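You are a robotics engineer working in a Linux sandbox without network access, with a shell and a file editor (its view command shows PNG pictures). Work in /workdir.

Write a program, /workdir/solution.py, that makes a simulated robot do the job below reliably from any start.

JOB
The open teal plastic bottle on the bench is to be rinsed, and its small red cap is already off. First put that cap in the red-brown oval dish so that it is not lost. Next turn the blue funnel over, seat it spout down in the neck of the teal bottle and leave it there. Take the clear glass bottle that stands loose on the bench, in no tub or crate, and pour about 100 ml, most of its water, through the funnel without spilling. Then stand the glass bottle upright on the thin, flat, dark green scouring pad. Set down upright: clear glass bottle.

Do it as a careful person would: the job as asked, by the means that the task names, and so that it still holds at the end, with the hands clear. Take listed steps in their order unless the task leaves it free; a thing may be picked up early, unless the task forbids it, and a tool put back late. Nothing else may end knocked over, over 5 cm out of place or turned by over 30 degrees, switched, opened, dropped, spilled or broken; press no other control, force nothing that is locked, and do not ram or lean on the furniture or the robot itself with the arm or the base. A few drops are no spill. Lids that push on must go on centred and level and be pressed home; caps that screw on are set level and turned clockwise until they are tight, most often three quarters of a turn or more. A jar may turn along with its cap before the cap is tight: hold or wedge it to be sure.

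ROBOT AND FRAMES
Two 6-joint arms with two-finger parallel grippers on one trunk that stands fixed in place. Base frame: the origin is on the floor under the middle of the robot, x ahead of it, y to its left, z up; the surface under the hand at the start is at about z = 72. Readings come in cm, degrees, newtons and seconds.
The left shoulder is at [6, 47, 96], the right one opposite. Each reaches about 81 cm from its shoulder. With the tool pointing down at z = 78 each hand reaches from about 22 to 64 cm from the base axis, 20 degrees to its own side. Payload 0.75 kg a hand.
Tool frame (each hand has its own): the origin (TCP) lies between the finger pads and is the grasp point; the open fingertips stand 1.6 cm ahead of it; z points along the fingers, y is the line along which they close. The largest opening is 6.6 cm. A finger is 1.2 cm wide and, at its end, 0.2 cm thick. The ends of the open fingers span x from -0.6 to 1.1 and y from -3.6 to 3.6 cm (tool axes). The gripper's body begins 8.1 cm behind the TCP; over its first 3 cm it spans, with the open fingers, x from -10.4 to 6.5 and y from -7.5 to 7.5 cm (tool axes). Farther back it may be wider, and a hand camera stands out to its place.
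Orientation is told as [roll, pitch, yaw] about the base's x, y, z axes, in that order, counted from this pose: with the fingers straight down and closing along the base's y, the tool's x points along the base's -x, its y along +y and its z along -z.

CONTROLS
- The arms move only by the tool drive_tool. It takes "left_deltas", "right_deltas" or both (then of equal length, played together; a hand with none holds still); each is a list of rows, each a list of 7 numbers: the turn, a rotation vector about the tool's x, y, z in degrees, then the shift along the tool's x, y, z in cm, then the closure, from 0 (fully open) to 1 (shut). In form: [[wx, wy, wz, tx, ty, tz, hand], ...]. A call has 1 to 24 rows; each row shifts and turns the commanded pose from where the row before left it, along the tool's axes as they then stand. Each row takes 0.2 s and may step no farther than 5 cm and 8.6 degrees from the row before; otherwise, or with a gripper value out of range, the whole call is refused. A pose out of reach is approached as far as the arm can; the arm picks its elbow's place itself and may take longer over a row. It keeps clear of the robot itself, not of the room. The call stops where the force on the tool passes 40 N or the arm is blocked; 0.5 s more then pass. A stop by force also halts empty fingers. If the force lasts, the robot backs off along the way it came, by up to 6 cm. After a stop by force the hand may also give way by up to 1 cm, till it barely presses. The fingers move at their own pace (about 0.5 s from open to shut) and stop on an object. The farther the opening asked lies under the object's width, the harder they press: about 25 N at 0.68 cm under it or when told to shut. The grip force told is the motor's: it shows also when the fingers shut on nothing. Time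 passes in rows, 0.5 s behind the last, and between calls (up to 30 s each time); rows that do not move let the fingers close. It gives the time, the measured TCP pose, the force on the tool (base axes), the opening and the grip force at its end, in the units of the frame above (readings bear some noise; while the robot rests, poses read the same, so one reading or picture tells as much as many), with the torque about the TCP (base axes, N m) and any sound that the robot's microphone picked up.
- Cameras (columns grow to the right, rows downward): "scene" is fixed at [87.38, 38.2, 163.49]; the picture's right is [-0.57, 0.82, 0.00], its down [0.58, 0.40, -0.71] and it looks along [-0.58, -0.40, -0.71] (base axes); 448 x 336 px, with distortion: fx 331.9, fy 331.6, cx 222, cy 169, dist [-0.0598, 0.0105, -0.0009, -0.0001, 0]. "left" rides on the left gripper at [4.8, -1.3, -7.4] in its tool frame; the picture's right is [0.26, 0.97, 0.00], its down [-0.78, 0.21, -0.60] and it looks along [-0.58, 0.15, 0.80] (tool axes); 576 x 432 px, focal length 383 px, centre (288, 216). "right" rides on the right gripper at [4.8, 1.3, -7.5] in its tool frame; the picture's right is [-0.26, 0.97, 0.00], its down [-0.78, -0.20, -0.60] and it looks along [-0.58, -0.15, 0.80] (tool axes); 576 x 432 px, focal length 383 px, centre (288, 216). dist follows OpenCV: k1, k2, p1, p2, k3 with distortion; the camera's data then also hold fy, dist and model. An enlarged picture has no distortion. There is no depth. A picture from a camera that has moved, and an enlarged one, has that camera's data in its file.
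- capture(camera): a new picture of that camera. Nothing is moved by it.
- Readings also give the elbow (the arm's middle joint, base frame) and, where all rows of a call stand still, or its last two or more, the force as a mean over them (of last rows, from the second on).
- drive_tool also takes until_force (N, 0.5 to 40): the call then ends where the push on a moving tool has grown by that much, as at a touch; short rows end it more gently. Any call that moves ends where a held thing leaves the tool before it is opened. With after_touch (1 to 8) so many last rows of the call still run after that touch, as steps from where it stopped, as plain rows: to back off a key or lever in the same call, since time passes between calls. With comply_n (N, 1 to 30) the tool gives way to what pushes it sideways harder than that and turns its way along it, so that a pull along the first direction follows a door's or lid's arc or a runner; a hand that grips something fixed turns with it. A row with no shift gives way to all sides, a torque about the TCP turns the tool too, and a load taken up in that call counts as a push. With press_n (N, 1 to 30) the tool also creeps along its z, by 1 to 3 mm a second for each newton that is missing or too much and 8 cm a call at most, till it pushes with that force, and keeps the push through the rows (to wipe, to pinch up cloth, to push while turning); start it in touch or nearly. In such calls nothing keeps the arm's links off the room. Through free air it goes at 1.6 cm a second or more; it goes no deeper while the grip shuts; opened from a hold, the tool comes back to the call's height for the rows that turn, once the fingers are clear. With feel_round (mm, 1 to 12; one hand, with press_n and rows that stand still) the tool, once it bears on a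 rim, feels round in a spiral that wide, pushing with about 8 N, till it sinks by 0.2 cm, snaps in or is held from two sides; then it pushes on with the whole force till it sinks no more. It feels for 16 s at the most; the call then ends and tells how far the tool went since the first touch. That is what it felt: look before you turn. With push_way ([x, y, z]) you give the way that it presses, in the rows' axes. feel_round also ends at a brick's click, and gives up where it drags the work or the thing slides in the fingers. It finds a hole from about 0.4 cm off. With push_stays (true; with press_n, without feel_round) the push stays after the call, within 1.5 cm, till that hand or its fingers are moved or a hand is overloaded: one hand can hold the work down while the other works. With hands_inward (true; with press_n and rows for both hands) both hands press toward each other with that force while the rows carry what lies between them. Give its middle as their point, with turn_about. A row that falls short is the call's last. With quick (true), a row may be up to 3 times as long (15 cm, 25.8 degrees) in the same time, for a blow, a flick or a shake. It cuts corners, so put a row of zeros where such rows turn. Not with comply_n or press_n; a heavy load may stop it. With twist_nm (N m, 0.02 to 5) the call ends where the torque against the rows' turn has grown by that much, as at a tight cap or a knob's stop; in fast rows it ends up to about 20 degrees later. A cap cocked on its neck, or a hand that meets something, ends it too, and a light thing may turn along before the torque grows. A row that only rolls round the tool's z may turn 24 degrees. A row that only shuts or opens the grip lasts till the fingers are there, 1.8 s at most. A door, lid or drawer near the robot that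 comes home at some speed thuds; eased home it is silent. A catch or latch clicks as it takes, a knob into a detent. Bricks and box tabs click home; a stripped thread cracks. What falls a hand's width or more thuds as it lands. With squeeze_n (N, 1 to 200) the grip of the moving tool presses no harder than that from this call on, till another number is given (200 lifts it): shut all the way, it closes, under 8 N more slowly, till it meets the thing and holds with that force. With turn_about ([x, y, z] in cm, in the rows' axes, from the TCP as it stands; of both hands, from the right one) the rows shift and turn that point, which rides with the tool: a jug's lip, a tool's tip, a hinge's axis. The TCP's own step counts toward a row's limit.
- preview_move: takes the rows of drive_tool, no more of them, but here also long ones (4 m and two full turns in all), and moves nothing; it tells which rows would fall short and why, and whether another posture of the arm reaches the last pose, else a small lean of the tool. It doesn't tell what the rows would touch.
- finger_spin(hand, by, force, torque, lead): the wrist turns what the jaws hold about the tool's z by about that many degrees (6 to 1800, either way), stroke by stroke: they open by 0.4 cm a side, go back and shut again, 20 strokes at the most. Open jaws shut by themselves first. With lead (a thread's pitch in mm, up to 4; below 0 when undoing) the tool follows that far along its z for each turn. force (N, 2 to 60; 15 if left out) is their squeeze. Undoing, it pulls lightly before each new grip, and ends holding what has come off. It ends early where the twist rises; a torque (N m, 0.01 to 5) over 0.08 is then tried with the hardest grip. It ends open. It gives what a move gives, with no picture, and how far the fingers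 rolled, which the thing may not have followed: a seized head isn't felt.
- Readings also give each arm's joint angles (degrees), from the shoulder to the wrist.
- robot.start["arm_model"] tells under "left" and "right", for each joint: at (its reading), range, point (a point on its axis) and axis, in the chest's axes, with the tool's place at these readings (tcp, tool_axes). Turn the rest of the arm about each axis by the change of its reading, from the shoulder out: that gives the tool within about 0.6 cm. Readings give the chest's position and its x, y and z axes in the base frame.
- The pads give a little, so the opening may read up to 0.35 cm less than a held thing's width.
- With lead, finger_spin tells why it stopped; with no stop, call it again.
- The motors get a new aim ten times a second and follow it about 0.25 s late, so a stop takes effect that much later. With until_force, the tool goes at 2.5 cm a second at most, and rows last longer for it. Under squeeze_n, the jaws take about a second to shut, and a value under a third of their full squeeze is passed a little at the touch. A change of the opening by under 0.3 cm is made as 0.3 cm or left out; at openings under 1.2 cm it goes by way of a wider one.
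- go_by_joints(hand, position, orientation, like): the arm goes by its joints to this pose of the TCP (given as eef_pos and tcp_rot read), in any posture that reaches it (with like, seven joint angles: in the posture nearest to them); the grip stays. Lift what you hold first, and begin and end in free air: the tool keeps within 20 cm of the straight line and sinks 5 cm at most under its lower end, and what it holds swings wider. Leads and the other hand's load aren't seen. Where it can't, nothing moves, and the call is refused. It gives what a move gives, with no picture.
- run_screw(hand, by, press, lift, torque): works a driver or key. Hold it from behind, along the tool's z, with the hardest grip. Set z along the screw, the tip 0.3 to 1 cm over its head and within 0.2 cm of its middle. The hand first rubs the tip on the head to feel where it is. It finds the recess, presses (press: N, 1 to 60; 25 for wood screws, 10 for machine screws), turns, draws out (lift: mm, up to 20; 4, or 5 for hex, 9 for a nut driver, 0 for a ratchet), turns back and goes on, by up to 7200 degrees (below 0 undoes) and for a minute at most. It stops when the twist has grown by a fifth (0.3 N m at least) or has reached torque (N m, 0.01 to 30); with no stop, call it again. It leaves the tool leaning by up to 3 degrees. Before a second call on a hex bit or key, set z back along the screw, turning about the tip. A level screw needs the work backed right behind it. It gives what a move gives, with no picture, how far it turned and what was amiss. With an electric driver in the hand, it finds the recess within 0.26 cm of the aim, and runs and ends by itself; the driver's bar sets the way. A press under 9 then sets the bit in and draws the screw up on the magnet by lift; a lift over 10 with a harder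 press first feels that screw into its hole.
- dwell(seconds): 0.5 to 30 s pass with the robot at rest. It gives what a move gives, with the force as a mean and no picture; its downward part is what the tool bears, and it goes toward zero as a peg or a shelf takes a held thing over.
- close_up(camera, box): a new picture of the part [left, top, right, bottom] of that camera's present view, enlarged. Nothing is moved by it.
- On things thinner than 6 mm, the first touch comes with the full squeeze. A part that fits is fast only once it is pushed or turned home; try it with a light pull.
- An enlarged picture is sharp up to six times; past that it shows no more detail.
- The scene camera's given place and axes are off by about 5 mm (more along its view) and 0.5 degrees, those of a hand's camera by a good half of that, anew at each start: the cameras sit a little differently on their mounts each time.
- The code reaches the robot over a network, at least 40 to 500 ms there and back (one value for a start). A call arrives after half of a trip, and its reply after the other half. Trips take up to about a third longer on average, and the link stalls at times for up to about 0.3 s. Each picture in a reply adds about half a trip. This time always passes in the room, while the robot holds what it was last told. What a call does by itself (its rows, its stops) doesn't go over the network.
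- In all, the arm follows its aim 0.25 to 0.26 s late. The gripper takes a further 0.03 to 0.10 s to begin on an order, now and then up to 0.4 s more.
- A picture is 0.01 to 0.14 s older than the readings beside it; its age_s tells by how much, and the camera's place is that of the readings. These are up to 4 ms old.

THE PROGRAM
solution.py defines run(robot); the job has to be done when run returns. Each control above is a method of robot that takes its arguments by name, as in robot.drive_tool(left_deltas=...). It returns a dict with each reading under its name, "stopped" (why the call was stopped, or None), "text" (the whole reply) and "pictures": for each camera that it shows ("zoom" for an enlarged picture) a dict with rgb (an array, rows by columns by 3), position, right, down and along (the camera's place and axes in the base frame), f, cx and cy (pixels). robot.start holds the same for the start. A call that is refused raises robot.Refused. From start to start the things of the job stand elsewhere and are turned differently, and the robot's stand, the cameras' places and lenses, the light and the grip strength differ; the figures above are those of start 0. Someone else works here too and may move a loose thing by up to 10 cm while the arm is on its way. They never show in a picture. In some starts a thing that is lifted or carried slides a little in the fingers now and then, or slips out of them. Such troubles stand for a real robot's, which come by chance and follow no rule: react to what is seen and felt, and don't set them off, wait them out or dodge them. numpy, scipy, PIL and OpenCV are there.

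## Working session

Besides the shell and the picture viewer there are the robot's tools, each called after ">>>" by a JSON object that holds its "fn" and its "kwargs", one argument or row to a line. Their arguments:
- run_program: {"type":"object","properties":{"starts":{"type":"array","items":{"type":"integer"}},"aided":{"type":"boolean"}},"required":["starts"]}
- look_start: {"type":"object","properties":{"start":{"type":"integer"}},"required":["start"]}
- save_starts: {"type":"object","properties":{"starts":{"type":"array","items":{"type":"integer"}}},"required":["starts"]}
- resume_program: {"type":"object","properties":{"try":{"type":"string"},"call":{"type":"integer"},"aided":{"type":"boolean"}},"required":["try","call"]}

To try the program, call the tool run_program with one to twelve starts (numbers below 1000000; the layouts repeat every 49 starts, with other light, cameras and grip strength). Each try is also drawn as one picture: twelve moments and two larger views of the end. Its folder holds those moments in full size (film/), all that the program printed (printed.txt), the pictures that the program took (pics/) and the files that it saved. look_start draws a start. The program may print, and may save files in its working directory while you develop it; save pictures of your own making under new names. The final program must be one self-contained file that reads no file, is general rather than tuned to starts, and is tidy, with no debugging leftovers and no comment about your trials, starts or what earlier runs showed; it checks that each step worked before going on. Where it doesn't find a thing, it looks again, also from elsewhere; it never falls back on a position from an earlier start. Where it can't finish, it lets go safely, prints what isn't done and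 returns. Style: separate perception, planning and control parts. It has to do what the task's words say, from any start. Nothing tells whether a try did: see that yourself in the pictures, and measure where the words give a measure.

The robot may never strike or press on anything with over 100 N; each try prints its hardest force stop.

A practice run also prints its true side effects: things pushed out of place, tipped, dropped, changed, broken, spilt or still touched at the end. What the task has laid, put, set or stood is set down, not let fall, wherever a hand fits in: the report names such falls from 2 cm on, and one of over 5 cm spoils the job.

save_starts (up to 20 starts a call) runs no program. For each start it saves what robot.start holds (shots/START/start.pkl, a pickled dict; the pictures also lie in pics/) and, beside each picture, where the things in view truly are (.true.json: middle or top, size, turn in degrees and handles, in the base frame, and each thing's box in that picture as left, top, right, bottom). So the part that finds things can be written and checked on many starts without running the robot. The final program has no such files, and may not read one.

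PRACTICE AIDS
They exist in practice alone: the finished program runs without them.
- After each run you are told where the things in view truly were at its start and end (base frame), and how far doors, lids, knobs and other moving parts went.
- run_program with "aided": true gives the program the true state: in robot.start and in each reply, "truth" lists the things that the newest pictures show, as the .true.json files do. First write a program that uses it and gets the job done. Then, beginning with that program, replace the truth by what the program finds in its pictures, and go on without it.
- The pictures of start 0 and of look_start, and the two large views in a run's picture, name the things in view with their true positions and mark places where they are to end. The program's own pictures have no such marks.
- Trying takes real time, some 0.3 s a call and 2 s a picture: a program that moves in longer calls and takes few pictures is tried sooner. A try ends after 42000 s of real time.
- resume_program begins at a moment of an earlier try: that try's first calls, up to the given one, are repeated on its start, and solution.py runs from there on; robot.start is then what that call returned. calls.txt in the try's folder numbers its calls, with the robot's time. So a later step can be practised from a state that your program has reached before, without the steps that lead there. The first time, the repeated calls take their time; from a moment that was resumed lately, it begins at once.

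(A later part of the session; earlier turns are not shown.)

```bash
cd /workdir && ls && wc -l src/*.py
```

```text
__pycache__
build.sh
calib.py
dev.py
exp.sh
multi.py
old
pics
runs
sheet.py
shots
show.py
showlog.py
sim.py
solution.py
src
start0
t1.py
t2.py
t3.py
t_g.py
t_g2.py
t_g3.py
t_g4.py
t_hold.py
t_lab.py
t_ring.py
t_scene.py
t_track.py
t_up.py
t_water.py
tmp
  114 src/arm.py
   79 src/cam.py
   32 src/e1.py
   22 src/e2.py
   32 src/e3.py
   54 src/e4.py
   14 src/e5.py
   13 src/e6.py
   18 src/e7.py
   21 src/e8.py
   23 src/e9.py
   31 src/exp2.py
   61 src/exp_common.py
   71 src/fit0.py
   29 src/g1.py
   82 src/hook.py
  298 src/job.py
  150 src/kin.py
  146 src/look.py
  191 src/plan.py
  284 src/see.py
   63 src/water.py
   67 src/ways.py
 1895 total
```

```bash
cd /workdir && cat src/kin.py src/plan.py
```

```text
from itertools import product

import cv2
import numpy as np
from scipy.ndimage import gaussian_filter1d, map_coordinates
from scipy.optimize import brentq
from scipy.spatial.distance import cdist
from scipy.spatial.transform import Rotation

UP = np.array([0.0, 0.0, 1.0])
TOOL_DOWN = np.diag([-1.0, 1.0, -1.0])


def unit(v):
    v = np.asarray(v, float)
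    return v / max(np.linalg.norm(v), 1e-12)


def turn(axis, degrees):
    """Rotation matrix for a turn about an axis."""
    x, y, z = unit(axis)
    k = np.array([[0, -z, y], [z, 0, -x], [-y, x, 0]])
    a = np.radians(degrees)
    return np.eye(3) + np.sin(a) * k + (1 - np.cos(a)) * k @ k


def rotvec(R):
    return Rotation.from_matrix(R).as_rotvec(degrees=True)


def from_rotvec(w):
    return Rotation.from_rotvec(w, degrees=True).as_matrix()


def pose(R, p):
    T = np.eye(4)
    T[:3, :3], T[:3, 3] = R, p
    return T


def inverse(T):
    return pose(T[:3, :3].T, -T[:3, :3].T @ T[:3, 3])


def apply(T, points):
    return np.asarray(points, float) @ T[:3, :3].T + T[:3, 3]


def lean(T):
    return np.degrees(np.arccos(np.clip(T[2, 2], -1, 1)))


def wrap(degrees):
    return (degrees + 180.0) % 360.0 - 180.0


def pose_from_reading(position, angles):
    return pose(Rotation.from_euler("xyz", angles, degrees=True).as_matrix() @ TOOL_DOWN, position)


def about_y(degrees):
    c, s = np.cos(np.radians(degrees)), np.sin(np.radians(degrees))
    o, i = np.zeros_like(c), np.ones_like(c)
    return np.stack([c, o, s, o, i, o, -s, o, c], -1).reshape(np.shape(c) + (3, 3))


def about_z(degrees):
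    c, s = np.cos(np.radians(degrees)), np.sin(np.radians(degrees))
    o, i = np.zeros_like(c), np.ones_like(c)
    return np.stack([c, -s, o, s, c, o, o, o, i], -1).reshape(np.shape(c) + (3, 3))


class Kinematics:
    """Closed-form kinematics of one arm: waist, shoulder, elbow and a roll-pitch-roll wrist."""

    JOINTS = [0, 1, 3, 4, 5, 6]

    def __init__(self, model, chest):
        T, points, axes = np.eye(4), [], []
        for j in self.JOINTS:
            point, axis = np.array(model["point"][j]), model["axis"][j]
            points.append(apply(T, point))
            axes.append(T[:3, :3] @ axis)
            R = turn(axis, -model["at"][j])
            T = T @ pose(R, point - R @ point)
        self.shoulder = points[1] + chest
        self.upper = points[2] - points[1]
        self.fore = np.linalg.norm(points[4] - points[2])
        self.hand = np.linalg.norm(apply(T, model["tcp"]) - points[4])
        self.sign = np.sign([axis[np.argmax(np.abs(axis))] for axis in axes])
        self.limits = np.array(model["range"])[self.JOINTS]

    def frames(self, q):
        """Elbow, wrist, and the tool's position and axes, for joint angles of shape (..., 6)."""
        q = np.moveaxis(np.asarray(q, float) * self.sign, -1, 0)
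        R = about_z(q[0]) @ about_y(q[1])
        elbow = self.shoulder + R @ self.upper
        R = R @ about_y(q[2])
        wrist = elbow + self.fore * R[..., 2]
        R = R @ about_z(q[3]) @ about_y(q[4]) @ about_z(q[5])
        return elbow, wrist, wrist + self.hand * R[..., 2], R

    def forward(self, q):
        _, _, tcp, R = self.frames(q)
        return pose(R, tcp)

    def solutions(self, T, margin=3.0):
        """The joint angles (none, one or two sets) that put the tool at T."""
        x, y, h = T[:3, 3] - self.hand * T[:3, 2] - self.shoulder
        upper, span = np.linalg.norm(self.upper), np.sqrt(x * x + y * y + h * h)
        if not 8.0 < span < upper + self.fore - 0.8:
            return []
        lean = np.degrees(np.arctan2(self.upper[0], self.upper[2]))
        rise = np.degrees(np.arccos((upper ** 2 + span ** 2 - self.fore ** 2) / (2 * upper * span)))
        bend = np.degrees(np.arccos((span ** 2 - upper ** 2 - self.fore ** 2) / (2 * upper * self.fore)))
        waist = np.degrees(np.arctan2(y, x))
        shoulder = np.degrees(np.arctan2(np.hypot(x, y), h)) - rise - lean
        elbow = bend + lean
        W = (about_z(waist) @ about_y(shoulder + elbow)).T @ T[:3, :3]
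        roll = np.degrees(np.arctan2(W[1, 2], W[0, 2]))
        pitch = np.degrees(np.arccos(np.clip(W[2, 2], -1, 1)))
        spin = np.degrees(np.arctan2(W[2, 1], -W[2, 0]))
        found = []
        for wrist in ((roll, pitch, spin), (roll + 180, -pitch, spin + 180)):
            q = wrap(np.array((waist, shoulder, elbow) + wrist) * self.sign)
            if np.all(q > self.limits[:, 0] + margin) and np.all(q < self.limits[:, 1] - margin):
                found.append(q)
        return found

    def nearest(self, T, like, margin=3.0):
        found = self.solutions(T, margin)
        return min(found, key=lambda q: np.abs(q - like).sum()) if found else None


def tool_axes(azimuth, dip, camera_up=False):
    """Tool axes with the fingers pointing along `azimuth`, `dip` degrees below level, and closing level."""
    return about_z(azimuth) @ about_y(90.0 + dip) @ about_z(180.0 if camera_up else 0.0)


def distance(A, B):
    """How far two poses lie apart, in cm and in degrees."""
    return np.linalg.norm(A[:3, 3] - B[:3, 3]), np.linalg.norm(rotvec(A[:3, :3].T @ B[:3, :3]))


def straight(A, B, stride):
    """Poses from just after A up to B, about `stride` cm or 3 * `stride` degrees apart."""
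    shift, twist = distance(A, B)
    n = max(1, int(np.ceil(max(shift, twist / 3) / stride)))
    w = rotvec(A[:3, :3].T @ B[:3, :3])
    return [pose(A[:3, :3] @ from_rotvec(w * k / n), A[:3, 3] + (B[:3, 3] - A[:3, 3]) * k / n) for k in range(1, n + 1)]
TALL = BENCH + 32.0  # no other gear on the bench stands higher
STAND = np.array([17.0, 83.0])  # front and top of the robot's own stand
HAND_BALLS = np.array([(0, 0, -10.5, 3.0), (0, 4.8, -9.8, 2.7), (0, -4.8, -9.8, 2.7), (4.4, 0, -8.6, 2.2),
                       (-4.5, 0, -10.8, 2.5), (-8.2, 0, -10.4, 2.6), (0, 0, -14.5, 3.6), (0, 0, -19, 3.8)])
FINGER_BALLS = np.array([(0.4, 0.1, 0.6, 0.9), (0.5, 0.7, -2.2, 1.5), (0.6, 1.2, -5.5, 2.1)])


def moved_balls(T, balls):
    return np.c_[apply(T, balls[:, :3]), balls[:, 3]]


def shifted(T, by):
    return pose(T[:3, :3], T[:3, 3] + by)


def turn_onto(a, b):
    """The least turn that takes direction a to direction b."""
    return turn(np.cross(a, b), np.degrees(np.arccos(np.clip(unit(a) @ unit(b), -1, 1))))


class Room:
    """Where the things are believed to be, and which parts of the bench are taken by other gear."""

    STEP = 2.0
    CELLS = bench_grid((0, 110), (-90, 90), STEP)

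    def __init__(self):
        self.poses, self.doubts = {}, {}
        self.riders = {}  # for a thing: the thing that sits on it, and its pose there
        self.set_clutter(np.ones(self.CELLS.shape[:2], np.uint8))

    def set_clutter(self, taken):
        self.free = np.minimum(cv2.distanceTransform(1 - taken, cv2.DIST_L2, 5), 50) * self.STEP

    def put(self, thing, T, doubt):
        self.poses[thing], self.doubts[thing] = T, doubt
        if thing in self.riders:
            rider, seat = self.riders[thing]
            self.put(rider, T @ seat, doubt)

    def seat(self, rider, base, seat):
        self.riders[base] = rider, seat
        self.put(base, self.poses[base], 1.5)

    def shift(self, thing, by):
        """Move a thing, with what it sits on or carries."""
        base = next((base for base, (rider, _) in self.riders.items() if rider is thing), thing)
        self.put(base, shifted(self.poses[base], by), 1.5)

    def place(self, thing):
        return self.poses[thing][:3, 3]

    def note(self, thing, seen):
        """Take a sighting of a thing on the bench into account; True if the thing has been moved."""
        T = pose(turn_onto(seen.T[:3, 2], UP) @ seen.T[:3, :3], [*seen.T[:2, 3], BENCH])
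        moved = thing in self.poses and distance(T, self.poses[thing])[0] > 1.6 * (seen.doubt + self.doubts[thing])
        if moved or seen.doubt <= self.doubts.get(thing, np.inf):
            self.put(thing, T, seen.doubt)
        return moved

    def balls(self, skip=()):
        return np.vstack([np.zeros((0, 4))] + [moved_balls(T, t.balls) for t, T in self.poses.items() if t not in skip])

    def clutter_gap(self, points):
        index = np.moveaxis((points[..., :2] - self.CELLS[0, 0, :2]) / self.STEP, -1, 0)
        return np.hypot(map_coordinates(self.free, index, order=1, mode="nearest"), np.maximum(points[..., 2] - TALL, 0))


def arm_balls(arm, q, loaded=True):
    """Balls round the arm, its hand and its load, for a table of joint angles: centres and radii."""
    fingers = FINGER_BALLS + [0, arm.gap / 2, 0, 0]
    balls = [HAND_BALLS, fingers, fingers * [1, -1, 1, 1]]
    if loaded and arm.load:
        balls.append(moved_balls(arm.hold, arm.load.balls))
    balls = np.vstack(balls)
    elbow, wrist, tcp, R = arm.kin.frames(q)
    links = [elbow + share * (wrist - elbow) for share in np.linspace(0, 0.84, 6)]
    centres = np.concatenate([np.stack(links, 1), tcp[:, None] + balls[:, :3] @ np.swapaxes(R, 1, 2)], 1)
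    return centres, np.r_[np.full(len(links), 4.0), balls[:, 3]]


class Planner:
    """Chooses postures and paths for one arm among the things, the clutter and the other arm."""

    WANTED = np.array([4.0, 4.0, 2.0, 3.0, 7.0])  # cm from: things, other arm, bench, stand, clutter
    NEEDED = np.array([0.2, 1.0, -1.0, 0.0, -1.0])

    def __init__(self, arm, other, room):
        self.arm, self.other, self.room, self.kin = arm, other, room, arm.kin

    def _other_balls(self, loaded=True):
        centres, radii = arm_balls(self.other, self.other.q[None], loaded)
        return np.c_[centres[0], radii]

    def gaps(self, q, skip=()):
        """The least clearance from each kind of obstacle over a table of joint angles."""
        centres, radii = arm_balls(self.arm, np.atleast_2d(q))
        x, z = centres[..., 0], centres[..., 2]
        found = []
        for balls in (self.room.balls((*skip, self.arm.load, self.other.load)), self._other_balls()):
            apart = cdist(centres.reshape(-1, 3), balls[:, :3]) - balls[:, 3]
            found.append(apart.min(1, initial=50.0).reshape(x.shape))
        found += [z - BENCH, np.hypot(np.maximum(x - STAND[0], 0), np.maximum(z - STAND[1], 0)), self.room.clutter_gap(centres)]
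        return np.array([(gap - radii).min() for gap in found])

    def hidden(self, eye, points, skip):
        """The share of the points that things or the other arm hide from an eye."""
        balls = np.vstack([self.room.balls((*skip, self.other.load)), self._other_balls(False)])
        ways = points - eye
        along = np.clip((balls[:, :3] - eye) @ ways.T / np.sum(ways ** 2, 1), 0, 0.9)
        miss = np.linalg.norm(eye + along[..., None] * ways - balls[:, None, :3], axis=-1)
        return np.mean(np.any(miss < balls[:, 3:], 0))

    def _joint_line(self, first, poses):
        line = [first]
        for T in poses:
            q = self.kin.nearest(T, line[-1])
            if q is None or np.abs(q - line[-1]).max() > 22:
                return None
            line.append(q)
        return np.array(line)

    def _strain(self, line, fine):
        """A cost for postures near a joint's limit, near full stretch or, for fine work, with a straight wrist."""
        room = np.minimum(line - self.kin.limits[:, 0], self.kin.limits[:, 1] - line).min()
        return (3 * ramp(room, 15, 3) ** 2 + 3 * ramp(line[:, 2].min(), 55, 28) ** 2
                + fine * 5 * ramp(np.abs(line[:, 4]).min(), 28, 5) ** 2)

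    def lines(self, options, skip=(), fine=True):
        """For options (cost, key poses, label): the feasible ones as (cost, joint line, label), best first."""
        found = []
        for cost, keys, label in options:
            starts = self.kin.solutions(keys[0])
            if not starts or not self.kin.solutions(keys[-1]):
                continue
            poses = [T for a, b in zip(keys, keys[1:]) for T in straight(a, b, 2.0)]
            for line in filter(lambda line: line is not None, (self._joint_line(q, poses) for q in starts)):
                gaps = self.gaps(line, skip)
                if np.all(gaps > self.NEEDED):
                    crowding = 10 * np.sum(ramp(gaps, self.WANTED, self.NEEDED) ** 2)
                    travel = np.abs(line[0] - self.arm.q).sum() / 200 + 0.5 * (line[0, 4] * self.arm.q[4] < 0)
                    found.append((cost + crowding + travel + self._strain(line, fine), line, label))
        return sorted(found, key=lambda a: a[0])

    def _exits(self, q):
        """This posture, and others above it and drawn back from it."""
        T = self.kin.forward(q)
        back = unit((self.kin.shoulder - T[:3, 3]) * [1, 1, 0])
        ways = [rise * UP + pull for rise in (0, 6, 12, 20, 28, 36) for pull in (0 * back, 10 * back, 20 * back, -8 * T[:3, 2])]
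        return [q] + [a for a in (self.kin.nearest(shifted(T, way), q) for way in ways[1:]) if a is not None]

    def _leg(self, a, b, least, upright):
        q = np.linspace(a, b, 3 + int(np.abs(b - a).max() / 2.5))
        if upright and (self.kin.frames(q)[3] @ self.arm.hold[:3, 2])[:, 2].min() < np.cos(np.radians(upright)):
            return False
        return np.all(self.gaps(q[::5]) >= least) and np.all(self.gaps(q) >= least)

    def route(self, goal, care, upright=None):
        """Joint waypoints to a posture, or None.

        `care` is the share of the wanted clearance that is kept, and `upright` how far the load may lean on the way."""
        start, wanted = self.arm.q, self.NEEDED + care * (self.WANTED - self.NEEDED)
        at_start, at_goal = (np.minimum(self.gaps(q) - 0.4, wanted) for q in (start, goal))
        outs = [q for q in self._exits(start) if self._leg(start, q, at_start, upright)]
        ins = [q for q in self._exits(goal) if self._leg(q, goal, at_goal, upright)]
        paths = [np.array([start, a, b, goal]) for a in outs for b in ins]
        paths.sort(key=lambda path: np.linalg.norm(np.diff(path, axis=0) * [1, 1, 1, 0.4, 0.4, 0.2], axis=1).sum())
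        for least in (wanted, np.minimum(at_start, at_goal)):
            for path in paths:
                if self._leg(path[1], path[2], least, upright):
                    return path[1:]
        return None

    def choose(self, options, skip=(), fine=True, upright=None):
        """The best option that can be reached from here: the way to its first pose, and its label."""
        lines = self.lines(options, skip, fine)
        for care, (_, line, label) in product((1.0, 0.4), lines[:3] + lines[3:30:5]):
            path = self.route(line[0], care, upright)
            if path is not None:
                return path, label
        return None, None

    def viewpoints(self, points, ranges, dips, skip=()):
        """Options that aim the hand's camera at the middle of some points."""
        past_fingers = unit([0, -0.38 if self.arm.load else -0.22, 1])
        for azimuth, dip, away in product(range(-120, 121, 15), dips, ranges):
            R = tool_axes(azimuth, dip)
            T = pose(R, np.mean(points, 0) - R @ apply(self.arm.mount, away * past_fingers))
            if self.kin.solutions(T):
                blocked = self.hidden(apply(T, self.arm.mount[:3, 3]), np.array(points), skip)
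                yield 15 * blocked + abs(away - ranges[0]) / 5 + abs(dip - dips[0]) / 15, [T], T
```

```bash
cd /workdir && cat src/ways.py src/arm.py
```

```text
TIP, NECK, MOUTH, LABEL, FOOT, PAD_TOP = np.outer([FUNNEL.height, BOTTLE.height, GLASS.height, 5.0, 0, PAD.height], UP)
SEAT = pose(about_y(180.0), 33.25 * UP)  # the seated funnel in the teal bottle's frame
GLASS_GRIP = 7.8 * UP
OUTFLOW = MOUTH + [0, 0.17, 0]  # the glass bottle pours while its water stands above this point


def cap_grips():
    """Grips are (cost, the tool's pose in the thing's frame, stations on the way in)."""
    return [((90 - dip) / 30, pose(R, 2.3 * UP), [-back * R[:, 2] for back in (10, 5)])
            for azimuth, dip in product(range(-180, 180, 15), (90, 75, 60, 48)) for R in [tool_axes(azimuth, dip)]]


def funnel_grips():
    """Nearly level grips on the spout, so that a roll of the wrist turns the funnel over."""
    return [(dip / 10, pose(R, 8.7 * UP), [-back * R[:, 2] for back in (8, 4.5, 2)])
            for azimuth, dip in product(range(-180, 180, 10), (6, 10)) for R in [tool_axes(azimuth, dip)]]


def glass_grips():
    """Grips just above the label, from which the hand's camera sees the water."""
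    return [(abs(dip - 20) / 5, pose(tool_axes(azimuth, dip), GLASS_GRIP + 0.7 * ahead), [-back * ahead for back in (11, 7, 4.5)])
            for azimuth, dip in product(range(-180, 180, 10), (20, 25)) for ahead in [about_z(azimuth)[:, 0]]]


def centred(hold):
    """A round thing's pose in the tool's frame once the fingers have shut on it, turned so that the hand comes from its -x side."""
    axis = unit(hold[:3, 2] * [1, 0, 1])
    return pose(np.c_[np.cross([0, 1, 0], axis), [0, 1, 0], axis], hold[:3, 3] * [1, 0, 1])


def cap_ways():
    """Ways are (cost, the load's key poses about its goal, label)."""
    return [(0, [shifted(T, 10 * UP), T], T) for yaw in range(0, 360, 15) for T in [pose(about_z(yaw), 0.9 * UP)]]


def funnel_ways():
    over = [pose(about_z(yaw) @ about_y(180.0), TIP) for yaw in range(0, 360, 8)]
    return [(0, [shifted(T, 7 * UP), shifted(T, -UP), shifted(T, -UP - 9 * T[:3, 0])], T) for T in over]


def pouring_ways():
    return [(0, [tipped(yaw, tilt) for tilt in (0, 35, 70, 85, 100)] + [rolled(tipped(yaw, 80), -25)], yaw) for yaw in range(-90, 120, 10)]


def standing_ways():
    return [(0, [shifted(T, 8 * UP), T, shifted(T, -9 * T[:3, 0])], T) for yaw in range(0, 360, 10) for T in [pose(about_z(yaw), FOOT)]]


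def tipped(yaw, tilt):
    """The glass bottle's pose about the middle of the funnel's rim, tipped to its left by `tilt` degrees."""
    R = about_z(yaw) @ turn([1, 0, 0], -tilt)
    if tilt < 70:
        return pose(R, apply(tipped(yaw, 70), GLASS_GRIP) + 9 * ramp(tilt, 70, 0) * UP - R @ GLASS_GRIP)
    mouth = about_z(yaw) @ [0, -2.0, np.interp(tilt, (70, 80, 90), (7.5, 5.4, 4.4))]
    return pose(R, mouth - R @ MOUTH)


def rolled(T, degrees):
    """The glass bottle raised a little and rolled about its axis, which shows its underside to the hand's camera."""
    return shifted(T, abs(degrees) / 15 * UP) @ pose(about_z(degrees), FOOT)


def pouring_tilt(volume):
    """The tilt at which the glass bottle pours till this many millilitres are left."""
    tilts = np.arange(101.0, 80.0, -0.5)
    ups = [turn([1, 0, 0], -tilt)[2] for tilt in tilts]
    return np.interp(volume, [water_volume(up, up @ OUTFLOW) for up in ups], tilts)
class Stopped(Exception):
    """An arm's move was cut short."""

    def __init__(self, arm, why):
        super().__init__(why)
        self.arm = arm


class Dropped(Stopped):
    """The thing in the hand is gone."""


class Arm:
    """One arm: follows paths by rows, and trims out the sag and stiction that its readings show."""

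    PLAY = np.array([0.12, 0.8, 0.35, 0.1, 0.2, 0.1])  # degrees by which friction holds a joint off its aim
    OPENING = 6.6

    def __init__(self, robot, side):
        self.robot, self.side = robot, side
        self.kin = Kinematics(robot.start["arm_model"][side], np.array(robot.start["chest position"]))
        self._read(robot.start)
        self.mount = inverse(self.pose) @ View(robot.start["pictures"][side]).frame
        self.command, self.closure = self.pose.copy(), 0.0
        self.sag = np.zeros(6)
        self.load, self.hold, self.width = None, None, 0.0  # the thing in the hand, its pose in the tool's frame, and the gap on it

    def _read(self, reply):
        self.pose = pose_from_reading(reply[self.side + "_eef_pos"], reply[self.side + "_tcp_rot"])
        self.q = np.array(reply[self.side + "_joint angles"])[Kinematics.JOINTS]
        self.gap = reply[self.side + "_finger_gap"]
        self.time = reply["time"]

    def _aim(self):
        q = self.kin.nearest(self.command, self.q, margin=-20.0)
        return self.q if q is None or np.abs(q - self.q).max() > 12 else q

    def _drive(self, poses, closures=None, **options):
        rows, before = [], self.command
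        for k, T in enumerate(poses):
            step, before = inverse(before) @ T, T
            closure = self.closure if closures is None else closures[k]
            rows.append([float(a) for a in (*rotvec(step[:3, :3]), *step[:3, 3], closure)])
        for k in range(0, len(rows), 24):
            reply = self.robot.drive_tool(**{self.side + "_deltas": rows[k:k + 24]}, **options)
            self._read(reply)
            last = min(k + 24, len(rows)) - 1
            self.command, self.closure = poses[last], rows[last][6]
            if reply["stopped"]:
                self.command = self.pose.copy()
            if self.load and self.closure == 1.0 and self.gap < 0.5 * self.width:
                raise Dropped(self, f"the {self.load.name} slipped out of the hand")
            if reply["stopped"]:
                raise Stopped(self, reply["stopped"])
        lag = self.q - self._aim()
        self.sag = np.clip(self.sag, lag - self.PLAY, lag + self.PLAY)

    def follow(self, path, speed=3.0, **options):
        """Run through joint waypoints, at most `speed` cm a row, with a soft start and end."""
        corners = np.vstack([self._aim(), path])
        fine = np.vstack([np.linspace(a, b, 2 + int(np.abs(b - a).max() / 0.5)) for a, b in zip(corners, corners[1:])])
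        _, _, tcp, R = self.kin.frames(fine)
        shift = np.linalg.norm(np.diff(tcp, axis=0), axis=1)
        twist = np.degrees(np.linalg.norm(np.diff(R, axis=0), axis=(1, 2)) / np.sqrt(2))
        joint = np.abs(np.diff(fine, axis=0)).max(axis=1)
        run = np.r_[0, np.cumsum(np.maximum(np.maximum(shift, twist / 2.2), joint / 2.5) / speed + 1e-9)]
        count = int(np.ceil(run[-1]))
        pace = np.ones(count) if count < 3 else np.r_[0.3, 0.7, np.ones(count - 2), 0.7, 0.3]
        marks = np.cumsum(pace) / pace.sum() * run[-1]
        joints = np.stack([np.interp(marks, run, column) for column in fine.T], -1)
        self._drive([self.kin.forward(q) for q in joints], **options)

    def _step(self, poses, speed, **options):
        path, q = [], self.q
        for T in poses:
            goal = self.kin.nearest(T, q, margin=0.0)
            if goal is None or np.abs(goal - q).max() > 60:
                raise Stopped(self, "out of reach")
            need, q = goal - q, goal
            lead = np.where(np.abs(need) > 0.12, np.sign(need) * self.PLAY - self.sag, self._aim() - self.q)
            path.append(goal + np.clip(lead, -5, 5))
        was = self.q
        self.follow(path, speed, **options)
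        went = self.q - was
        self.sag = np.where(went * np.sign(need) > 0.25, self.q - self._aim() + np.sign(went) * self.PLAY, self.sag)

    def glide(self, T, speed=1.5, within=0.2, stride=3.0, **options):
        """Go straight to T, by the readings and not just by the command."""
        poses = straight(self.pose, T, stride / 2)
        for k in range(0, len(poses), 2):
            self._step(poses[k:k + 2], speed, **options)
        for _ in range(4):
            shift, twist = distance(self.pose, T)
            if shift < within and twist < 7 * within:
                break
            self._step([T], speed, **options)

    def shift(self, by, speed=1.5, within=1.0, **options):
        self.glide(shifted(self.pose, by), speed, within, **options)

    def lower(self, T, force):
        """Go down to T, or till the push has grown by `force`."""
        try:
            self._step(straight(self.pose, T, 1.0), 0.4, until_force=force)
        except Stopped as stop:
            if isinstance(stop, Dropped):
                raise

    def set_opening(self, *widths, **options):
        closures = [float(np.clip(1 - width / self.OPENING, 0, 1)) for width in widths]
        self._drive([self.command] * len(widths), closures, **options)

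    def wait(self, seconds):
        self._drive([self.command] * max(1, round(seconds / 0.2)))
```

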